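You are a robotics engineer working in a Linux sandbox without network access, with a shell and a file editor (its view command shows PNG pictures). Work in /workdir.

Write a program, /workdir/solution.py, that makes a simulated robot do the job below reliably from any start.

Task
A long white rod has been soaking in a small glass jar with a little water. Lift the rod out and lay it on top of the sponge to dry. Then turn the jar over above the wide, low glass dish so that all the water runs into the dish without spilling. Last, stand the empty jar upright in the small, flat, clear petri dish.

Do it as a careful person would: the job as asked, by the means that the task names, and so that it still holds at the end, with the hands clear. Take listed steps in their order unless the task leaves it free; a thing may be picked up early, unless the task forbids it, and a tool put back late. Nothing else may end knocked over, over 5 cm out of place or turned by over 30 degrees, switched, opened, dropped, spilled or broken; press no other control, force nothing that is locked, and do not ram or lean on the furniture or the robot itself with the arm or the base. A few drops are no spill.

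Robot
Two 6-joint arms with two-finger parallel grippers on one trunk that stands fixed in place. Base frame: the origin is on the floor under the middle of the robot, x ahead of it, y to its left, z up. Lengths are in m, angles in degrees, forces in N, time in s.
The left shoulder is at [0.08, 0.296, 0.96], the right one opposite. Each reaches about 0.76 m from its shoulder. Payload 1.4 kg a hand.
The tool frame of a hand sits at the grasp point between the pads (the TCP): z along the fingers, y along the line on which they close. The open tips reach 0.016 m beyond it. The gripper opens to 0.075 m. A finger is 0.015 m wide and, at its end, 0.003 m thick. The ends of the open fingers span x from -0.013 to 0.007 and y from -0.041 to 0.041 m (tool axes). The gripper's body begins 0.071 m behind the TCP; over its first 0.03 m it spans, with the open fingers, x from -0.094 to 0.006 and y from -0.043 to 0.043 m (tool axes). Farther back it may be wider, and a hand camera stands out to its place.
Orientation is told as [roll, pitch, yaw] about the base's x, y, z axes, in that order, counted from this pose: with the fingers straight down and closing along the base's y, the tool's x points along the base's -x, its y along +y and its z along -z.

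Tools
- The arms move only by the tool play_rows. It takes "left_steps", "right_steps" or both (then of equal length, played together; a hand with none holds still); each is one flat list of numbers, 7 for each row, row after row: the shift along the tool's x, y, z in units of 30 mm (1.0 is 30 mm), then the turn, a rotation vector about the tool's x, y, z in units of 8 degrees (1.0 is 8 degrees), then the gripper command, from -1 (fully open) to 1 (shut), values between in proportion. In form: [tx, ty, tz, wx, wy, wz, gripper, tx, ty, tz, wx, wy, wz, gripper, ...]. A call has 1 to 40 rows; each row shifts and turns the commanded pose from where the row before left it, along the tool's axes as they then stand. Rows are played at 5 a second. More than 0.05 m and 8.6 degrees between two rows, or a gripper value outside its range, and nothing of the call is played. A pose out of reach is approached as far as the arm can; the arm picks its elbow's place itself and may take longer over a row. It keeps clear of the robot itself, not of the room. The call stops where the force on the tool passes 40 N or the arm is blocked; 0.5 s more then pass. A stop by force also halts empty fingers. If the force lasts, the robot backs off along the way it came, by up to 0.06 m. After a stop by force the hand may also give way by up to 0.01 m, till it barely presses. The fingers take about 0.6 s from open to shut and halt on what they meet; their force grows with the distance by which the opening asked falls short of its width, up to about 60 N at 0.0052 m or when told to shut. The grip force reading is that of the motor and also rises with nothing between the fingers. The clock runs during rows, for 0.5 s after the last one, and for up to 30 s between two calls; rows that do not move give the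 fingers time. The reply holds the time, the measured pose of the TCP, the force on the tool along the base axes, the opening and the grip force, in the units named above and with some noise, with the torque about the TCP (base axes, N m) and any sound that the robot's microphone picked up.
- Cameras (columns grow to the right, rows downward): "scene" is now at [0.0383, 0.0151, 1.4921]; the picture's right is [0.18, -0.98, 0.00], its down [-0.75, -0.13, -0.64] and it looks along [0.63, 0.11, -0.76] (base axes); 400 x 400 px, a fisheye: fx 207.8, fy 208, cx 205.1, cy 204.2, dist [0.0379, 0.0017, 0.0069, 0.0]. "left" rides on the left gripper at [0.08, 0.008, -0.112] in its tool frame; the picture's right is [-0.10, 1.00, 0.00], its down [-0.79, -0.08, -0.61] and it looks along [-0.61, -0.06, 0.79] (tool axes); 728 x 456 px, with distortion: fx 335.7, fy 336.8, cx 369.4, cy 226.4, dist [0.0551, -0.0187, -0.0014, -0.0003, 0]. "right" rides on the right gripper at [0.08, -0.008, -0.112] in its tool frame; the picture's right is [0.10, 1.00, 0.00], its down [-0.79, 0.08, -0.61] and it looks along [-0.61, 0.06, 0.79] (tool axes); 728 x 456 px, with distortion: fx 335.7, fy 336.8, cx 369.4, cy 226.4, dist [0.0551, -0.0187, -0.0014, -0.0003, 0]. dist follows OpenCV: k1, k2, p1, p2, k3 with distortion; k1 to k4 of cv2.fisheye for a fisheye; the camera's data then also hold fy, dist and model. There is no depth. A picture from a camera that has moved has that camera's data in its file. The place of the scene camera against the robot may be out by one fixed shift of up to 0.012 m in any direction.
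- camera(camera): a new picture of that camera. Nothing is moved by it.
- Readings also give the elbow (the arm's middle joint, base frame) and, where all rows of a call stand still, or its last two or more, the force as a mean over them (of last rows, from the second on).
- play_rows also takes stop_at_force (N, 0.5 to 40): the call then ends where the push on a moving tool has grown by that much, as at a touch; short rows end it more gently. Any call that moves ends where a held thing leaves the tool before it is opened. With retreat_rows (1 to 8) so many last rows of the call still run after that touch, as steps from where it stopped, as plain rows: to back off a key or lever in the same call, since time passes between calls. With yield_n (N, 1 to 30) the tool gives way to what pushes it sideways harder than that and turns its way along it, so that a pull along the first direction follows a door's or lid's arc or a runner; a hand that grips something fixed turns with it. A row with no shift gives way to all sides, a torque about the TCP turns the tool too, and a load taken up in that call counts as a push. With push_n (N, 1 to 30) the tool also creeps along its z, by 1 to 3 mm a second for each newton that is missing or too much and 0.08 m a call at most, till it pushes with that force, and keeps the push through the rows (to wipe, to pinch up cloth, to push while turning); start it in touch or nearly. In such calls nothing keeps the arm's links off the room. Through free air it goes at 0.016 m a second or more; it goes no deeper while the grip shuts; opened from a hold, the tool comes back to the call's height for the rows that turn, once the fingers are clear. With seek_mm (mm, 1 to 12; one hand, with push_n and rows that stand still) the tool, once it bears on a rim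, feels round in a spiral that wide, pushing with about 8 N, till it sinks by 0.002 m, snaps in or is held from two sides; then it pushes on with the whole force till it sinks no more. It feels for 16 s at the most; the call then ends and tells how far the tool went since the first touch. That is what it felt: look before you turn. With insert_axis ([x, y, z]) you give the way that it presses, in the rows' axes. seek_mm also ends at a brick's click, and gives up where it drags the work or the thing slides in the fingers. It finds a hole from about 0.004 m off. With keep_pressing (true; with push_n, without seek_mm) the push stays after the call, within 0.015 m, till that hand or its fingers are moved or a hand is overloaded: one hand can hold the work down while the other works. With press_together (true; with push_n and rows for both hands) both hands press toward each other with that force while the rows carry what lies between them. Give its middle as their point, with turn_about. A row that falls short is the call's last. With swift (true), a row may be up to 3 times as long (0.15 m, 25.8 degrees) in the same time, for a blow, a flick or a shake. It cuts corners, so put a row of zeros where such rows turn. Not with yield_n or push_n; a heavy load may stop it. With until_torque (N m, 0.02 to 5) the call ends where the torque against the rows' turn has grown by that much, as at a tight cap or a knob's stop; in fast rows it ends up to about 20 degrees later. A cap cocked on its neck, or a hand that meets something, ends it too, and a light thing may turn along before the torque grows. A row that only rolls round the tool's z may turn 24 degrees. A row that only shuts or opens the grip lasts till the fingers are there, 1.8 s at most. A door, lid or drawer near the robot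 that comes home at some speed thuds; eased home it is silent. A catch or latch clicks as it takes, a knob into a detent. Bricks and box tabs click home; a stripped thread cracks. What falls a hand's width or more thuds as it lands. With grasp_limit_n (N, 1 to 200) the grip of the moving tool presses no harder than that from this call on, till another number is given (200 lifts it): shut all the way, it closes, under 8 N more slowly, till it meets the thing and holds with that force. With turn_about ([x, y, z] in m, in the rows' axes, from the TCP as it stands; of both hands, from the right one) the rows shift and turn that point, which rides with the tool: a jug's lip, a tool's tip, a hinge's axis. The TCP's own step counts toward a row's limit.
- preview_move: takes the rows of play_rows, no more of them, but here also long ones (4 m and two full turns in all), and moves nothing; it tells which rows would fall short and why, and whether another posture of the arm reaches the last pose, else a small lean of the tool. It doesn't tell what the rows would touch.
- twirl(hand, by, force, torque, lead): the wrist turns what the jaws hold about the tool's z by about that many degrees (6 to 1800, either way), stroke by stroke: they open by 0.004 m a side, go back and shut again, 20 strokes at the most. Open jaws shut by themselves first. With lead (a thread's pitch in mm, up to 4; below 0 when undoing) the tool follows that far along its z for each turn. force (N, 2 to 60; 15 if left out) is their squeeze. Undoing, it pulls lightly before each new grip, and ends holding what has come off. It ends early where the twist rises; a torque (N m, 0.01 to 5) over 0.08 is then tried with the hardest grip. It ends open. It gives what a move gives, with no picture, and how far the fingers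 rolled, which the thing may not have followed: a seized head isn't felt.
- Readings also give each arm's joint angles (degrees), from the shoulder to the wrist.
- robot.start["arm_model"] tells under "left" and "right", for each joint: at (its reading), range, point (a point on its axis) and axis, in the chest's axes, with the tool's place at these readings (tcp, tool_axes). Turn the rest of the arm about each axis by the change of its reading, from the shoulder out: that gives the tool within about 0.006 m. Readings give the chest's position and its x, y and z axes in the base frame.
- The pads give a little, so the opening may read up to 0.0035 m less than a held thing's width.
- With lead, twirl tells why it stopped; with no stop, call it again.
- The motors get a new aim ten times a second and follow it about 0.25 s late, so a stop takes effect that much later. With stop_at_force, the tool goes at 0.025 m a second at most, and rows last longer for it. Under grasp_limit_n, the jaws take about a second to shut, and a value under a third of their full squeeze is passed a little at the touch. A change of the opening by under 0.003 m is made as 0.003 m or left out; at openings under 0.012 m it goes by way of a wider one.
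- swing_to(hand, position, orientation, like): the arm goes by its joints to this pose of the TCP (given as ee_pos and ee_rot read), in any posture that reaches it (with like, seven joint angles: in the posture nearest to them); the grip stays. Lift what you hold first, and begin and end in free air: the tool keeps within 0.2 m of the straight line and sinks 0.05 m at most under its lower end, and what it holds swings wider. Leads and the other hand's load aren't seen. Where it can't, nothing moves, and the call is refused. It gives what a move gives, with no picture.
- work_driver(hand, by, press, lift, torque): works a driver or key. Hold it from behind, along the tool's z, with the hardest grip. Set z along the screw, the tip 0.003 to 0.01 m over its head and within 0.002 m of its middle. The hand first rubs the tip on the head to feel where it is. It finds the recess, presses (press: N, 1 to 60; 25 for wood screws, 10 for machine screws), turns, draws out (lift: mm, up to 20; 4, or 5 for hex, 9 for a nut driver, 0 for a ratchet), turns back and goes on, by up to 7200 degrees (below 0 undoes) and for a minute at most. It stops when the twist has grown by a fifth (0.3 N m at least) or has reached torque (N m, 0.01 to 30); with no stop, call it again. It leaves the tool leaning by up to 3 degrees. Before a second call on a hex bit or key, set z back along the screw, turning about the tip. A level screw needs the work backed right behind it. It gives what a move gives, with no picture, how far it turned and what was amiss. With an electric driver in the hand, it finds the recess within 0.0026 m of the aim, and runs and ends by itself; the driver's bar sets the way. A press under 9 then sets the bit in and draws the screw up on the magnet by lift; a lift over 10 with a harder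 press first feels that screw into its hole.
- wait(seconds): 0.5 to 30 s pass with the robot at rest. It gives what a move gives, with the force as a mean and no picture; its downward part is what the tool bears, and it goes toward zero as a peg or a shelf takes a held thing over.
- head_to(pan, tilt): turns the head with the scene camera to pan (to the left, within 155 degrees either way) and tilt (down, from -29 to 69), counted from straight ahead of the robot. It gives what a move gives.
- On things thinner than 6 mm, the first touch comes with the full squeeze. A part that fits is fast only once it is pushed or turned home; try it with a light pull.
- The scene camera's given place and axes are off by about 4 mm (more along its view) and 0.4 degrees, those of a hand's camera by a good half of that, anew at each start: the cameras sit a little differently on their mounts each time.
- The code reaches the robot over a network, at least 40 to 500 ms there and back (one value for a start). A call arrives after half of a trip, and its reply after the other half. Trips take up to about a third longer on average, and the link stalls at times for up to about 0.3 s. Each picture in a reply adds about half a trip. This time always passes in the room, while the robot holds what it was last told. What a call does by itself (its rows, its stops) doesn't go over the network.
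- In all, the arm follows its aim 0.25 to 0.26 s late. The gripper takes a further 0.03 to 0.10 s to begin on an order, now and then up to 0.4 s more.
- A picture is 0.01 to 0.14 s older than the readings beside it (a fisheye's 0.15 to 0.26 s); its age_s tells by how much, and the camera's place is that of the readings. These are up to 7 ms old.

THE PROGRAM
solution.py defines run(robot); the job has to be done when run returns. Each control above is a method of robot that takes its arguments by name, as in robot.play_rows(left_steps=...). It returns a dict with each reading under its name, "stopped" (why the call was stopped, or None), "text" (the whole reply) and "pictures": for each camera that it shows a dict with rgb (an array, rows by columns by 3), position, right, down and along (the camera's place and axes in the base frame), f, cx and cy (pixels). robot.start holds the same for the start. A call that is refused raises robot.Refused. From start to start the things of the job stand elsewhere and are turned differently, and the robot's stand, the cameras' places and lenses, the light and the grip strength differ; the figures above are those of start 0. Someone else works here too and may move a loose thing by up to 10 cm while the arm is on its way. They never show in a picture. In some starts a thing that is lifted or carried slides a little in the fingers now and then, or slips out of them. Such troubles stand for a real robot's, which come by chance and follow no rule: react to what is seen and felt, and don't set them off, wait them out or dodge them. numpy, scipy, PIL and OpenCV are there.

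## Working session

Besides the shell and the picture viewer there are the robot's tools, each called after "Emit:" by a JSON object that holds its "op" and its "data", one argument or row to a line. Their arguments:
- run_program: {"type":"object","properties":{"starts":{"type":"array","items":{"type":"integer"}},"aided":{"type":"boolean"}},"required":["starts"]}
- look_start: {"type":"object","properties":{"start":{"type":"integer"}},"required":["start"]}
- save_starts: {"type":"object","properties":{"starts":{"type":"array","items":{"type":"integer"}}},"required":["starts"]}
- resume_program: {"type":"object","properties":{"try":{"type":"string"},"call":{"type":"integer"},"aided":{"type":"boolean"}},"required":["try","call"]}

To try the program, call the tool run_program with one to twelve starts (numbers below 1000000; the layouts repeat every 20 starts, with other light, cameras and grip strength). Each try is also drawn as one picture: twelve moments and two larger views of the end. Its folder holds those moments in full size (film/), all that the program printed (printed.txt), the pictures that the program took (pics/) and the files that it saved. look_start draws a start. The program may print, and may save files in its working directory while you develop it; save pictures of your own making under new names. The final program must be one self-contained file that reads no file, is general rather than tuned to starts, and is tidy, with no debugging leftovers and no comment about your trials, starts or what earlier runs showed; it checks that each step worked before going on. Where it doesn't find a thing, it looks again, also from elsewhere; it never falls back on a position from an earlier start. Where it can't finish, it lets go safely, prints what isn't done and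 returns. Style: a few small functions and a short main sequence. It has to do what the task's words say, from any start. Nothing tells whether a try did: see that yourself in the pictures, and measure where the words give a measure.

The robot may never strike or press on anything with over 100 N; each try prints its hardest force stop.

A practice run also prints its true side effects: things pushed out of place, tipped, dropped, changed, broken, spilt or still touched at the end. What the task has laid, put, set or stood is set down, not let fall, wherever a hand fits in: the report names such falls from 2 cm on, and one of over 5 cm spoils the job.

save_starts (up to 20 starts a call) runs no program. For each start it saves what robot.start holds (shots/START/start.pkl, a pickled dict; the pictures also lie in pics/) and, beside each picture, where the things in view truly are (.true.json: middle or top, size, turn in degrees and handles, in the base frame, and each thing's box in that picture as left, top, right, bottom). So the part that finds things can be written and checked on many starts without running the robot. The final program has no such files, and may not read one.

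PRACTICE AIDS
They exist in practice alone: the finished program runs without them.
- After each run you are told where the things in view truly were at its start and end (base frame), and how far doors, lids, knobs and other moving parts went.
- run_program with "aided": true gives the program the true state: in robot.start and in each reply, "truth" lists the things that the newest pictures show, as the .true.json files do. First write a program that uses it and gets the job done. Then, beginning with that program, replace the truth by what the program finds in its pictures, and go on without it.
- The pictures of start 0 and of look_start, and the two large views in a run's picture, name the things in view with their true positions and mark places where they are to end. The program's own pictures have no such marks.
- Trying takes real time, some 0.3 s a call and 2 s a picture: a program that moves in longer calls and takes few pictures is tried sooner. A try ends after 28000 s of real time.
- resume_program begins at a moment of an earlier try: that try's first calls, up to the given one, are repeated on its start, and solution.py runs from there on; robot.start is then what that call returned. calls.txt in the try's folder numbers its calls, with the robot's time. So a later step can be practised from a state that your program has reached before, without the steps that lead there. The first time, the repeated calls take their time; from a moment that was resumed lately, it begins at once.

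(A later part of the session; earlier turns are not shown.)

```bash
cd /workdir/dev; ls -la; wc -l p*.py; cat build.sh; cat p5_job.py
```

```text
total 370904
drwxr-xr-x 3 agent agent      4096 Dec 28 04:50 .
drwxr-xr-x 7 agent agent      4096 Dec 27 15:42 ..
-rw-r--r-- 1 agent agent      1359 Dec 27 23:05 aim.py
-rw-r--r-- 1 agent agent       631 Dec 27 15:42 base_exp.py
-rw-r--r-- 1 agent agent       325 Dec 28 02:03 build.sh
-rw-r--r-- 1 agent agent       836 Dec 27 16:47 d1.py
-rw-r--r-- 1 agent agent       417 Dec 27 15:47 data.py
-rw-r--r-- 1 agent agent      4599 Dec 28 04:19 dbg.py
-rw-r--r-- 1 agent agent      2378 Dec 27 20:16 ds.py
-rw-r--r-- 1 agent agent      1330 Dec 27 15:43 e1.py
-rw-r--r-- 1 agent agent      2338 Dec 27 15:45 e2.py
-rw-r--r-- 1 agent agent      1243 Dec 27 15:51 e3.py
-rw-r--r-- 1 agent agent      3451 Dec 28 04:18 e70.py
-rw-r--r-- 1 agent agent      2769 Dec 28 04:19 e71.py
-rw-r--r-- 1 agent agent       318 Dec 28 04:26 e72.py
-rw-r--r-- 1 agent agent      1269 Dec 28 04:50 e73.py
-rw-r--r-- 1 agent agent       315 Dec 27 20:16 ed.py
-rw-r--r-- 1 agent agent      2035 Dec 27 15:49 em.py
-rw-r--r-- 1 agent agent       920 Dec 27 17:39 ev1.py
-rw-r--r-- 1 agent agent      2827 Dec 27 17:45 ev2.py
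-rw-r--r-- 1 agent agent      1313 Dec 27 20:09 ev3.py
-rw-r--r-- 1 agent agent      1247 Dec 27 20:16 ev4.py
-rw-r--r-- 1 agent agent       827 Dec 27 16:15 ex.py
-rw-r--r-- 1 agent agent    181492 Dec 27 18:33 fe.pkl
-rw-r--r-- 1 agent agent      1153 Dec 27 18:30 fe.py
-rw-r--r-- 1 agent agent      2547 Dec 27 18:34 fm.py
-rw-r--r-- 1 agent agent       770 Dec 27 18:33 fm2.py
-rw-r--r-- 1 agent agent      2401 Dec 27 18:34 fm3.py
-rw-r--r-- 1 agent agent      2695 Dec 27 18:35 fm4.py
-rw-r--r-- 1 agent agent       618 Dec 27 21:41 fv.py
-rw-r--r-- 1 agent agent       381 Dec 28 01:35 g10.py
-rw-r--r-- 1 agent agent       630 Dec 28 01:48 g11.py
-rw-r--r-- 1 agent agent      1318 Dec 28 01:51 g12.py
-rw-r--r-- 1 agent agent       736 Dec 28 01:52 g13.py
-rw-r--r-- 1 agent agent      1051 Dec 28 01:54 g14.py
-rw-r--r-- 1 agent agent       502 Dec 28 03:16 g15.py
-rw-r--r-- 1 agent agent       892 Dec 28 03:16 g16.py
-rw-r--r-- 1 agent agent       408 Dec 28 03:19 g17.py
-rw-r--r-- 1 agent agent       966 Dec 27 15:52 g3.py
-rw-r--r-- 1 agent agent       726 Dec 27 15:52 g4.py
-rw-r--r-- 1 agent agent       495 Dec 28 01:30 g7.py
-rw-r--r-- 1 agent agent 262239340 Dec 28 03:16 g8.pkl
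-rw-r--r-- 1 agent agent       957 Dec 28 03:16 g8.py
-rw-r--r-- 1 agent agent      2411 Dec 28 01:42 g9.py
-rw-r--r-- 1 agent agent 116612437 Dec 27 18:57 gd.pkl
-rw-r--r-- 1 agent agent       934 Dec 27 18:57 gd.py
-rw-r--r-- 1 agent agent       354 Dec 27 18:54 gl.py
-rw-r--r-- 1 agent agent       318 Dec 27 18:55 gm.py
-rw-r--r-- 1 agent agent       557 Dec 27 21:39 gp.py
-rw-r--r-- 1 agent agent    120259 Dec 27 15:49 gt.pkl
-rw-r--r-- 1 agent agent      6221 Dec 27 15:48 gt.py
-rw-r--r-- 1 agent agent      1469 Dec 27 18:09 gt2.py
-rw-r--r-- 1 agent agent      2085 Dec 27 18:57 gt3.py
-rw-r--r-- 1 agent agent      1634 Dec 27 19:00 gt4.py
-rw-r--r-- 1 agent agent       978 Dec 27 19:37 gt5.py
-rw-r--r-- 1 agent agent       978 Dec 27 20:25 gt6.py
-rw-r--r-- 1 agent agent      1264 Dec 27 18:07 gv.py
-rw-r--r-- 1 agent agent      1067 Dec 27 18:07 hs.py
-rw-r--r-- 1 agent agent      1023 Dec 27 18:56 hs2.py
-rw-r--r-- 1 agent agent       436 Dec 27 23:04 jq.py
-rw-r--r-- 1 agent agent      1828 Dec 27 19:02 jt.py
-rw-r--r-- 1 agent agent     20662 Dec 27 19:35 jt2.pkl
-rw-r--r-- 1 agent agent      1823 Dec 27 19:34 jt2.py
-rw-r--r-- 1 agent agent      1029 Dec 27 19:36 jt3.py
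-rw-r--r-- 1 agent agent      1449 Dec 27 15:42 k.py
-rw-r--r-- 1 agent agent      2351 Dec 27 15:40 kin.py
-rw-r--r-- 1 agent agent       824 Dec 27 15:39 kin0.py
-rw-r--r-- 1 agent agent       805 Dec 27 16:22 lay.py
-rw-r--r-- 1 agent agent       938 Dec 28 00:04 ld.py
-rw-r--r-- 1 agent agent      1466 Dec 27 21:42 le.py
-rw-r--r-- 1 agent agent      1194 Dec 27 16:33 lg.py
-rw-r--r-- 1 agent agent       969 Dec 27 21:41 ln.py
-rw-r--r-- 1 agent agent       293 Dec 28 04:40 m1.py
-rw-r--r-- 1 agent agent      1670 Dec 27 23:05 mkres.py
-rw-r--r-- 1 agent agent      1345 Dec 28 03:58 mkres2.py
-rw-r--r-- 1 agent agent       789 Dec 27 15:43 mont.py
-rw-r--r-- 1 agent agent       873 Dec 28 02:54 mv.py
drwxr-xr-x 2 agent agent      4096 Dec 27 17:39 old
-rw-r--r-- 1 agent agent      5867 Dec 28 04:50 p1_geo.py
-rw-r--r-- 1 agent agent     12038 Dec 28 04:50 p2_vis.py
-rw-r--r-- 1 agent agent      5720 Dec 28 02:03 p3_world.py
-rw-r--r-- 1 agent agent     10807 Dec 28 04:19 p4_arm.py
-rw-r--r-- 1 agent agent     24221 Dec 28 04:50 p5_job.py
-rw-r--r-- 1 agent agent       528 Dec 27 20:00 pf.py
-rw-r--r-- 1 agent agent      1218 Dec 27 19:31 pin.py
-rw-r--r-- 1 agent agent       820 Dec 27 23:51 pl.py
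-rw-r--r-- 1 agent agent       692 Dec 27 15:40 pour0.py
-rw-r--r-- 1 agent agent       731 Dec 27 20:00 pp.py
-rw-r--r-- 1 agent agent      1908 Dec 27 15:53 prof.py
-rw-r--r-- 1 agent agent       612 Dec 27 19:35 pv.py
-rw-r--r-- 1 agent agent      1381 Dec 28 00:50 rt.py
-rw-r--r-- 1 agent agent       700 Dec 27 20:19 sc.py
-rw-r--r-- 1 agent agent       578 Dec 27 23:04 sk.py
-rw-r--r-- 1 agent agent       694 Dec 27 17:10 sl.py
-rw-r--r-- 1 agent agent       980 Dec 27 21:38 sl2.py
-rw-r--r-- 1 agent agent      1099 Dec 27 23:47 sl3.py
-rw-r--r-- 1 agent agent      1063 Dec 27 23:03 so.py
-rw-r--r-- 1 agent agent     58653 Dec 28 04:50 sol.py
-rw-r--r-- 1 agent agent       939 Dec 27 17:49 st.py
-rw-r--r-- 1 agent agent      1142 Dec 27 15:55 t1.py
-rw-r--r-- 1 agent agent      1702 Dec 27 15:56 t2.py
-rw-r--r-- 1 agent agent       942 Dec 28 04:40 t_collect.py
-rw-r--r-- 1 agent agent       841 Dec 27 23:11 t_el.py
-rw-r--r-- 1 agent agent       136 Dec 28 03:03 t_far.py
-rw-r--r-- 1 agent agent       306 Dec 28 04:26 t_job.py
-rw-r--r-- 1 agent agent       970 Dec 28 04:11 t_low.py
-rw-r--r-- 1 agent agent       771 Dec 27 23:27 t_sl.py
-rw-r--r-- 1 agent agent       749 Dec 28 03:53 t_state.py
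-rw-r--r-- 1 agent agent       313 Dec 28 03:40 t_stop.py
-rw-r--r-- 1 agent agent       406 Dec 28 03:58 t_up.py
-rw-r--r-- 1 agent agent       523 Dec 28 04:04 t_up2.py
-rw-r--r-- 1 agent agent       741 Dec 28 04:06 t_up3.py
-rw-r--r-- 1 agent agent       660 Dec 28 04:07 t_up4.py
-rw-r--r-- 1 agent agent       435 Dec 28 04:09 t_up5.py
-rw-r--r-- 1 agent agent       582 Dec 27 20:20 tl.py
-rw-r--r-- 1 agent agent      1908 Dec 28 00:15 tp.py
-rw-r--r-- 1 agent agent       993 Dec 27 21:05 tp2.py
-rw-r--r-- 1 agent agent      1819 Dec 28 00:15 tp3.py
-rw-r--r-- 1 agent agent       981 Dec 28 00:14 tp4.py
-rw-r--r-- 1 agent agent      1413 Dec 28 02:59 tp5.py
-rw-r--r-- 1 agent agent       678 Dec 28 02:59 tp6.py
-rw-r--r-- 1 agent agent      1560 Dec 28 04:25 tp7.py
-rw-r--r-- 1 agent agent       439 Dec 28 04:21 tp8.py
-rw-r--r-- 1 agent agent       327 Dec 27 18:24 v.sh
-rw-r--r-- 1 agent agent      2064 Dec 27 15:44 vis.py
-rw-r--r-- 1 agent agent      1146 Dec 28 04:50 w1.py
-rw-r--r-- 1 agent agent       363 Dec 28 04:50 w2.py
-rw-r--r-- 1 agent agent      1058 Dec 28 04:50 w3.py
-rw-r--r-- 1 agent agent      1030 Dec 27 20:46 zz.py
  153 p1_geo.py
  225 p2_vis.py
  112 p3_world.py
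  206 p4_arm.py
  585 p5_job.py
   12 pf.py
   20 pin.py
   12 pl.py
   17 pour0.py
   12 pp.py
   36 prof.py
   11 pv.py
 1401 total
cd /workdir/dev; python3 - <<'P'
import re
s=''.join(open(f).read() for f in ('p1_geo.py','p2_vis.py','p3_world.py','p4_arm.py','p5_job.py'))
s=re.sub(r'\n{2,}(# -{20,})',r'\n\n\n\1',s);s=re.sub(r'\n{4,}','\n\n\n',s).rstrip('\n')+'\n'
open('sol.py','w').write(s)
P
cat sol.py dbg.py > ../solution.py; python3 -c "import sol"
# ---------------------------------------------------------------- looking

# to the left of the place looked at, back from it and above it
VIEWPOINTS = [(0, 0.2, 0.23), (-0.12, 0.27, 0.25), (0.14, 0.27, 0.25), (0, 0.32, 0.28)]
# the places to look at for a thing whose own place isn't known
TOUR = [(0.55, -0.17), (0.55, 0.12), (0.7, -0.1), (0.43, -0.2), (0.43, 0.1), (0.65, -0.32)]


def scan(arm):
    """Follow the larger things with the head's camera; those that it shows in their places."""
    picture = arm.robot.camera(camera="scene")["pictures"]["scene"]
    view = View("scene", picture, partial(nudged, (np.array(picture["position"]), np.eye(3))))
    centres, radii = arm.balls(arm.q[None], arm.gap, NOTHING)
    view.hide(centres[0], radii)
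    names = [name for name in ("sponge", "dish", "jar") if name != arm.holding]
    return [name for name in names if arm.world.locate(view, name, roam=True, shown=0.5)]


def survey(arm, name):
    """A picture of the hand's camera for a look at one thing; the others in it show the arm's error."""
    view = arm.view()
    for other in ("sponge", "dish", "petri dish", "jar"):
        if other != name and other in arm.world.known and arm.world.is_in_view(view, other):
            arm.world.locate(view, other)
    return view


def lookout(arm, xy, aside, back, height):
    """A pose from which the hand's camera sees a place below the fingers."""
    xy = xy + aside * level(arm.toward(xy) + np.pi / 2)[:2]
    azimuth = arm.toward(xy)
    poses = [(at(xy, height) - (back + more) * level(azimuth), facing(azimuth, (54 - 90 * more) * DEG))
             for more in sorted(np.arange(-0.1, 0.3, 0.02), key=abs)]
    return next((pose for pose in poses if arm.reaches(pose)), None)


def look(arm, name, viewpoint):
    """Whether a picture from that viewpoint bears out a thing's believed place; if not, it may give a new one."""
    pose = lookout(arm, arm.world[name][:2], *viewpoint)
    if not pose:
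        return False
    if not arm.holding:
        arm.open()
    arm.travel(pose)
    scan(arm)
    return arm.world.locate(survey(arm, name), name, roam=True)


def tour(world, name):
    """Where else a thing may be."""
    if name == "rod on table":
        return [world["sponge"][:2], world["jar"][:2], *TOUR]
    return [] if name in ROD_PLACES else TOUR


def spot(arm, name):
    """Look for a thing until two pictures agree on its place: from all viewpoints, then along its tour."""
    world, places = arm.world, tour(arm.world, name)
    if (name in world.known or not places) and any(look(arm, name, viewpoint) for viewpoint in VIEWPOINTS):
        return True
    for place in places:
        world.known.discard(name)
        world[name] = *place, *world[name][2:]
        look(arm, name, VIEWPOINTS[0])
        if name in world.known and any(look(arm, name, viewpoint) for viewpoint in VIEWPOINTS[1:]):
            return True
    world.known.discard(name)
    return False


def find(arm, *names):
    for name in names:
        need(spot(arm, name), "the %s wasn't found" % name)


def look_again(arm, name):
    """Look for a thing from elsewhere and come back, unless it has moved."""
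    before, here = arm.world[name], arm.pose(arm.goal)
    find(arm, name)
    need(arm.world.is_near(name, before), "the %s has moved" % name)
    arm.travel(here, speed=0.1)


def confirm(arm, name, shown=0.7):
    """Make sure that a thing is where it was believed to be, if that place is in view."""
    view = survey(arm, name)
    if arm.world.is_in_view(view, name) and not arm.world.locate(view, name, shown=shown):
        look_again(arm, name)


def find_rod(arm):
    """Which of its three places the rod is in; where it was last known to be is tried first."""
    for name in sorted(ROD_PLACES, key=lambda name: name not in arm.world.known):
        if spot(arm, name):
            return name
    raise Trouble("the rod wasn't found")


def seen_hold(arm):
    """How the jar sits in the fingers; its own frame stands in for the room.
    It may have crept up a little, but that only shows in a low hold."""
    view, hold = arm.view(), raised(arm.hold, -np.interp(arm.hold[0][2], [0.06, 0.08], [0.006, 0]))
    view.carrier = partial(nudged, placed(at(np.zeros(2)), np.eye(3), hold))
    depth = WATER_DEPTH if arm.world.jar_is_full else 0.0001
    outline, mean = partial(held_jar_outline, hold[0][2]), np.r_[np.zeros(7), depth]
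    cov = np.diag([0.005, 0.002, 0.002, 0.7 * DEG, 4 * DEG, 0.1 * DEG, 0.45 * (JAR_H - hold[0][2]), 0.2 * depth]) ** 2
    guess, score = search(view, outline, mean, cov, count=20000, shown=1.0)
    if score < 0.35:
        return arm.hold
    fit = refine(view, outline, guess, mean, cov)[0]
    return raised(nudged(hold, fit[:6]), abs(fit[6]))


# ---------------------------------------------------------------- the rod

def best(options):
    """Of tuples that begin with a merit, the one with the highest, or None."""
    return max(options, key=lambda option: option[0], default=None)


def rod_frame(along, spin):
    """Axes with x along the rod and, if there is no spin about it, z on its upper side."""
    return Rotation.from_euler("ZYX", [bearing(along), -np.arcsin(along[2]), spin]).as_matrix()


def rod_grasps(arm, name):
    """Merit, pose and hold of the ways to pinch the rod: near its top in the jar, else from above."""
    middle, along = rod_axis(name, arm.world[name])
    if name == "rod in jar":
        ends, offsets, shy, spins = [-1], [0.028 - ROD_HALF], 0.0, range(-180, 180, 6)
    else:
        ends, offsets, shy, spins = [-1, 1], [-0.07, -0.035, 0, 0.035, 0.07], 0.011, range(-30, 31, 10)
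    for end, offset, slant, spin in itertools.product(ends, offsets, range(-45, 46, 15), spins):
        axes = turn([0, slant * DEG, 0]) @ np.diag([1.0, -1.0, -1.0])
        hold = np.array([offset, 0, 0]) - shy * axes[:, 2], axes
        pose = placed(middle, rod_frame(end * along, spin * DEG), hold)
        if arm.reaches(pose, backed(pose, 0.06)):
            room = arm.room([pose, backed(pose, 0.03)], arm.world.posts(name), 0.026)
            if room > -0.006:
                yield 100 * min(room, 0.01) - abs(arm.readings([pose])[0, 4]) - abs(slant) * DEG, pose, hold


def take_rod(arm):
    name = next(name for name in ROD_PLACES if name in arm.world.known)
    for approach in (arm.travel, arm.reach):
        plan = best(rod_grasps(arm, name))
        need(plan, "the rod can't be reached", Impasse)
        approach(backed(plan[1], 0.06))
        arm.settle(0.003)
        confirm(arm, name)
    _, pose, hold = best(rod_grasps(arm, name)) or plan
    arm.open(0.026)
    arm.reach(pose)
    arm.grasp("rod", hold, 2 * ROD_R)
    way = way_out_of_jar(arm) if name == "rod in jar" else [raised(pose, 0.05)]
    arm.way_back = name, arm.world[name], way[::-1] + [raised(pose, 0.004)]
    arm.move(*way, speed=0.08)


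def way_out_of_jar(arm):
    """Poses that lead the rod's lower end straight to the middle of the jar's mouth and above it."""
    (pos, axes), goal = arm.pose(arm.q), at(arm.world["jar"], JAR_H + 0.04)
    tip = ([ROD_HALF, 0, 0] - arm.hold[0]) @ arm.hold[1]
    ends = [facing(bearing(axes[:, 2]), pitch * DEG) for pitch in range(-45, 46, 5)]
    end = min((end for end in ends if arm.reaches((goal - end @ tip, end))), key=lambda end: end[2] @ tip, default=axes)
    return [(p - a @ tip, a) for p, a in line((pos + axes @ tip, axes), (goal, end))]
< truncated lines 318-361 >
        return at(world["sponge"], SPONGE_H + ROD_R)
    plan = best(rod_layings(arm, top()))
    need(plan, "the sponge can't be reached", Impasse)
    frame = plan[1]
    arm.travel(over(placed(top(), frame, arm.hold), top()))
    confirm(arm, "sponge", shown=0.5)
    arm.move(raised(placed(top(), frame, arm.hold), 0.1), speed=0.08)
    arm.reach(raised(placed(top(), frame, arm.hold), 0.025), speed=0.08)
    confirm(arm, "sponge", shown=0.3)
    release_rod(arm, raised(placed(top(), frame, arm.hold), 0.005))
    world.put("rod on sponge", [0, 0, 0, 0, bearing(frame[:, 0])], doubt=0.6)


def release_rod(arm, pose):
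    """Let go just above the rod's bed: a rod that is pressed down shoves the sponge aside."""
    arm.reach(pose, speed=0.03)
    arm.open(0.014)
    arm.open(0.03)
    arm.move(backed(pose, 0.04), raised(backed(pose, 0.04), 0.05), speed=0.08)


# ---------------------------------------------------------------- the jar

HOLD_HEIGHTS = (0.045, 0.055, 0.065, 0.07, 0.075, 0.085, 0.09, 0.096)
# the hand's roll, pitch and swing in degrees, and its room over the dish in mm
POUR = np.array([(0, 30, 0, 40), (25, 25, 0, 40), (50, 20, 0, 45), (72, 15, 0, 30), (87, 15, 0, 30), (101, 15, 0, 33),
                 (111, 13, 0, 45), (111, -2, 0, 45), (118, -15, 20, 40), (129, -27, 32, 40)]) * [DEG, DEG, DEG, 0.001]


def jar_hold(pitch, height):
    return height * UP, facing(0, pitch)


def jar_stance(arm, point, hold, slack=0.0):
    """Merit (nearly the room) and axes of the best way in and out for a hand on a jar that stands there.
    The arm may fall short of it by slack."""
    options, point = [(-1.0, None)], point - slack * level(arm.toward(point))
    for swing in np.arange(-30, 31, 5) * DEG:
        frame = turn((arm.toward(point) + swing) * UP)
        way = [backed(placed(point, frame, hold), back) for back in (0, 0.03, 0.06)]
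        if arm.reaches(*way, raised(way[0], 0.02), margin=DEG):
            options.append((min(arm.room(way, arm.world.posts("jar"), OPEN), 0.016) - 0.008 * abs(swing), frame))
    return best(options)


def jar_foot(world):
    return at(world["jar"], world["jar"][2])


def petri_floor(world):
    return at(world["petri dish"], PETRI_FLOOR)


def jar_grasps(arm, foot, only_to_shift=False):
    """Merit, hold and axes of the ways to take the jar from there for its next step.
    A low hold leaves it way to slide; a flat hand reaches farthest, but has little room."""
    world = arm.world
    pours = world.jar_is_full and not only_to_shift
    pitches = [*np.arange(19, 41, 1.5)] + ([] if pours else [46, 52, 60]) + ([10, 13, 16] if only_to_shift else [])
    for pitch, height in itertools.product(np.radians(pitches), HOLD_HEIGHTS):
        hold = jar_hold(pitch, height)
        here, frame = jar_stance(arm, foot, hold)
        if here > (-0.005 if only_to_shift else 0.002 if pours else -0.002):
            there = jar_stance(arm, petri_floor(world), hold, slack=-0.002)[0]
            if only_to_shift or (pour_path(arm, hold) if pours else there > -0.002):
                yield here + 0.6 * max(there, 0) - 0.4 * height - 0.01 * abs(pitch - 34 * DEG), hold, frame


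def is_handy(arm, foot):
    """Whether either arm could take the jar from there for its next step."""
    return any(jar_grasps(arm, foot)) or any(jar_grasps(arm.other, foot))


def take_jar(arm):
    world = arm.world
    find(arm, "jar")
    plan = best(jar_grasps(arm, jar_foot(world), only_to_shift=not is_handy(arm, jar_foot(world))))
    need(plan, "the jar can't be taken to its next place", Impasse)
    _, hold, frame = plan
    for approach, back in ((arm.travel, 0.09), (arm.reach, 0.05)):
        approach(backed(placed(jar_foot(world), frame, hold), back))
        arm.settle(0.003)
        confirm(arm, "jar")
    pose = placed(jar_foot(world), frame, hold)
    arm.reach(backed(pose, 0.045))
    arm.reach(pose, speed=0.04)
    arm.grasp("jar", hold, 2 * JAR_R)
    scan(arm)
    lift_jar(arm)


def lift_jar(arm):
    pose = arm.pose(arm.goal)
    arm.bear(FULL_JAR if arm.world.jar_is_full else EMPTY_JAR)
    arm.move(*line(pose, raised(pose, 0.03)), speed=0.05)


def check_grip(arm, look=False):
    """The fingers close a little further when the jar slides far between their pads; a picture shows less."""
    is_firm = arm.gap > min(arm.first_gap, 2 * JAR_R - PADS_GIVE) - 0.00015
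    need(is_firm and not (look and seen_hold(arm)[0][2] > arm.hold[0][2] + 0.02), "the jar has slid", Impasse)


def beside_dish(world, point):
    """The nearest point at which jar and fingers are clear of the dish."""
    outward = (point - at(world["dish"])) * [1, 1, 0]
    return point + max(DISH_R + JAR_R + 0.04 - np.linalg.norm(outward), 0) * unit(outward)


def carry(arm, point, frame):
    """Bring the lifted jar above a point, no higher than the way takes: if it slips, it lands on its foot."""
    here, cargo = arm.pose(arm.goal), cargo_balls("jar", arm.hold)
    there = np.r_[point[:2], here[0][2]], frame @ arm.hold[1]
    legs = 1 + int(np.linalg.norm(there[0] - here[0]) / 0.05)
    way = [here] + [(beside_dish(arm.world, pos), axes) for pos, axes in line(here, there, 4 * legs)]
    for rise in np.arange(0, 0.12, 0.005):
        if arm.room([raised(pose, rise - 0.015) for pose in way], arm.world.posts(), 2 * JAR_R, cargo) > 0.014:
            break
    for leg in [way[:1]] * int(rise > 0) + [way[start:start + 4] for start in range(1, len(way), 4)]:
        arm.move(*(raised(pose, rise) for pose in leg), speed=0.05)
        check_grip(arm, look=True)


def pour_pose(arm, hold, roll, pitch, swing, room, short):
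    """The pose for a stage of the pour with the jar's lip that far short of the dish's middle.
    It allows for a jar that has slid unnoticed from a low hold."""
    azimuth, slid = arm.toward(arm.world["dish"]), raised(hold, max(0.07 - hold[0][2], 0))
    lip = at(arm.world["dish"], 0.2) - short * level(azimuth) - 0.015 * level(azimuth + np.pi / 2)
    axes = facing(azimuth + swing, pitch, -roll)
    frame = axes @ hold[1].T
    downhill = unit(frame[:, 2] * frame[2, 2] - UP)
    pose = placed(lip - JAR_H * frame[:, 2] - JAR_R * np.sin(roll) * downhill, frame, slid)
    cargo = np.vstack([cargo_balls("jar", hold), cargo_balls("jar", slid)])
    for _ in range(4):
        pose = raised(pose, room - arm.room([pose], arm.world.posts("jar"), 2 * JAR_R, cargo))
    return pose


def pour_path(arm, hold):
    """The poses of the pour, as near the dish's middle as the arm gets; none if that isn't near enough,
    or if the fingers would be in the water's way."""
    def nearest(stage, least, most):
        poses = (pour_pose(arm, hold, *stage, short) for short in np.arange(least, most + 0.001, 0.01))
        return next((pose for pose in poses if arm.reaches(pose, margin=DEG)), None)
    if hold[0][2] > JAR_H - 0.03:
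        return None
    for short in np.arange(0, 0.061, 0.01):
        path = [nearest(stage, short, short) for stage in POUR[3:8]]
        if all(path):
            path = [nearest(stage, short, 0.2) for stage in POUR[:3]] + path
            return all(path) and path + [pose for pose in (nearest(stage, short, 0.06) for stage in POUR[8:]) if pose]
    return None


def pour(arm):
    world, dish, path = arm.world, arm.world["dish"], pour_path(arm, arm.hold)

    def check():
        check_grip(arm)
        need(world.is_near("dish", dish), "the dish has moved")
    need(path, "the dish can't be reached", Impasse)
    side = beside_dish(world, raised(backed(path[0], 0.05), 0.025)[0])
    carry(arm, side, turn(arm.toward(side) * UP))
    if "dish" not in scan(arm) and world.is_near("dish", dish):
        look_again(arm, "dish")
    check()
    arm.move(*line(arm.pose(arm.goal), (side, path[0][1])), speed=0.08)
    try:
        arm.move(*path[:3], spin=20 * DEG)
        arm.settle(0.006)
        scan(arm)
        check()
        arm.move(*path[3:7], spin=10.5 * DEG, load=EMPTY_JAR)
        arm.move(*path[7:], spin=20 * DEG)
        arm.robot.wait(seconds=2)
        world.jar_is_full = (arm.pose(arm.q)[1] @ arm.hold[1].T)[2, 2] > np.cos(100 * DEG)
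    finally:
        stage = np.argmin([np.linalg.norm(q - arm.goal) for q in arm.readings(path)])
        arm.move(*path[stage::-1])


def hover(arm, point, frame):
    """Bring the jar above a point, high enough for one that has slid down to its rim."""
    arm.travel(raised(placed(point, frame, arm.hold), JAR_H - arm.hold[0][2] + 0.03), speed=0.1)


def gauge_jar(arm):
    arm.settle(0.002)
    arm.hold = seen_hold(arm)


def lower(arm, pose, low):
    """Lower the jar in steps to that height above a pose, unless it lands: the soft arm then stays behind.
    Returns the height that it got to."""
    start = arm.pose(arm.goal)[0][2] - pose[0][2]
    for height in np.linspace(start, low, max(int((start - low) / 0.008), 0) + 2)[1:]:
        arm.move(raised(pose, height), speed=0.03)
        if arm.height_over(pose) > height + 0.008:
            return arm.height_over(pose)
    return low


def set_down(arm, pose):
    """Lower the jar, give off its weight and press lightly: the soft arm then sinks, unless the jar stands.
    Returns how far above the pose it stands."""
    height, weight = lower(arm, pose, 0.0), arm.load
    for _ in range(6):
        arm.move(raised(pose, height), speed=0.015)
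        before = arm.height_over(pose)
        arm.bear(-1.0)
        height = arm.height_over(pose)
        if before - height < 0.01:
            arm.bear(0.0)
            return height
        arm.bear(weight)
    raise Trouble("the jar didn't come to stand")


def release_jar(arm, floor):
    pos, axes = arm.pose(arm.q)
    arm.open()
    arm.world["jar"] = *(pos - axes @ arm.hold[1].T @ arm.hold[0])[:2], floor
    arm.world.put("jar", arm.world["jar"], doubt=0.2)
    arm.move(*line((pos, axes), backed((pos, axes), 0.08)), speed=0.06)


def petri_frame(arm):
    """The axes with which the held jar is to stand in the petri dish."""
    room, frame = jar_stance(arm, petri_floor(arm.world), arm.hold, slack=0.006)
    need(room > -0.006, "the petri dish can't be reached", Impasse)
    return frame


def stand_jar(arm, bring):
    """A jar that lands early has slid or is on the petri dish's rim; it is taken afresh.
    The allowance grows a little each time, since the arm may also misread its height."""
    world, frame = arm.world, petri_frame(arm)

    def target():
        return petri_floor(world) + 0.002 * frame[:, 0]  # the loaded hand droops toward the robot
    bring(arm, target(), frame)
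    gauge_jar(arm)
    lower(arm, placed(target(), frame, arm.hold), 0.025)
    world.locate(survey(arm, "petri dish"), "petri dish", shown=0.4)
    if set_down(arm, placed(target(), frame, arm.hold)) > 0.006 + 0.001 * world.early_landings:
        world.early_landings += 1
        lift_jar(arm)
        raise Impasse("the jar didn't get down to the petri dish's floor")
    release_jar(arm, PETRI_FLOOR)


# ---------------------------------------------------------------- the job

def free_spots(world):
    """Points of the table between the jar's last place and the other things, the nearest first."""
    home = world["jar"][:2]
    others = [world[name][:2] for name in ("sponge", "petri dish", "dish") if name in world.known]
    spots = [home] + [home + share * (other - home) for share in (0.2, 0.35, 0.5, 0.65) for other in others]
    posts = world.posts("jar")[1:]
    return [at(xy) for xy in spots if clearance(at(xy, 0.005)[None], JAR_R, posts) > 0.01] or [at(home)]


def put_jar_by(arm):
    plans = [(*jar_stance(arm, point, arm.hold, slack=0.01), point) for point in free_spots(arm.world)]
    _, frame, point = next((plan for plan in plans if plan[0] > -0.003 and is_handy(arm, plan[2])), best(plans))
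    need(frame is not None, "there is no free spot for the jar")
    hover(arm, point, frame)
    gauge_jar(arm)
    set_down(arm, placed(point, frame, arm.hold))
    release_jar(arm, 0.0)


def let_go(arm):
    """Set down whatever is held."""
    if arm.holding:
        {"rod": put_rod_back, "jar": put_jar_by}[arm.holding](arm)


def park(arm):
    arm.open()
    arm.travel((ARM_BASE[arm.side] + [0.22, 0, 0.14], facing(0, 55 * DEG)))


def rod_is_drying(arm):
    return not arm.holding and find_rod(arm) == "rod on sponge"


def dry_rod(arm):
    if not arm.holding:
        take_rod(arm)
    lay_rod(arm)


def jar_is_empty(arm):
    return not arm.world.jar_is_full


def empty_jar(arm):
    if not arm.holding:
        take_jar(arm)
    pour(arm)
    need(jar_is_empty(arm), "the jar wasn't turned far enough", Impasse)
    check_grip(arm)
    if jar_stance(arm, petri_floor(arm.world), arm.hold, slack=0.002)[0] < 0.002:
        let_go(arm)  # the petri dish takes another hold


def jar_is_in_petri_dish(arm):
    if arm.holding:
        return False
    find(arm, "petri dish", "jar")
    return np.linalg.norm(arm.world["jar"][:2] - arm.world["petri dish"]) < PETRI_R - JAR_R + 0.003


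def put_jar_in_petri_dish(arm):
    if arm.holding:
        petri_frame(arm)  # out of reach, it isn't worth a look
        find(arm, "petri dish")
        stand_jar(arm, hover)
    else:
        take_jar(arm)
        stand_jar(arm, carry)


def start_afresh(arms):
    """Put down what is held, to take it anew; with nothing held, leave the work to the other arm."""
    if arms[0].holding:
        let_go(arms[0])
    else:
        park(arms[0])
        arms.reverse()


def achieve(arms, is_done, act):
    """Act until the check passes."""
    complaint = None
    for attempts_left in range(12, -1, -1):
        try:
            if isinstance(complaint, Impasse):
                start_afresh(arms)
            if is_done(arms[0]):
                return
            if attempts_left:
                act(arms[0])
                complaint = "it didn't hold"
        except Trouble as trouble:
            complaint = trouble
    raise Trouble(complaint)


STEPS = [("lay the rod on the sponge", rod_is_drying, dry_rod),
         ("empty the jar into the wide dish", jar_is_empty, empty_jar),
         ("stand the jar in the petri dish", jar_is_in_petri_dish, put_jar_in_petri_dish),
         ("see that the rod still lies on the sponge", rod_is_drying, dry_rod)]


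def run(robot):
    world = World()
    arms = [Arm(robot, world, side) for side in ("right", "left")]
    arms[0].other, arms[1].other = arms[1], arms[0]
    left_to_do = list(STEPS)
    try:
        robot.head_to(pan=0, tilt=45)
        scan(arms[0])
        find(arms[0], "sponge", "petri dish", "dish", "jar")
        while left_to_do:
            achieve(arms, *left_to_do[0][1:])
            left_to_do.pop(0)
    except (Trouble, robot.Refused) as trouble:
        print("Not done: %s (%s)." % ("; ".join(step[0] for step in left_to_do), trouble))
    try:
        let_go(arms[0])
        park(arms[0])
    except (Trouble, robot.Refused) as trouble:
        print("The hand isn't clear: %s." % trouble)
```

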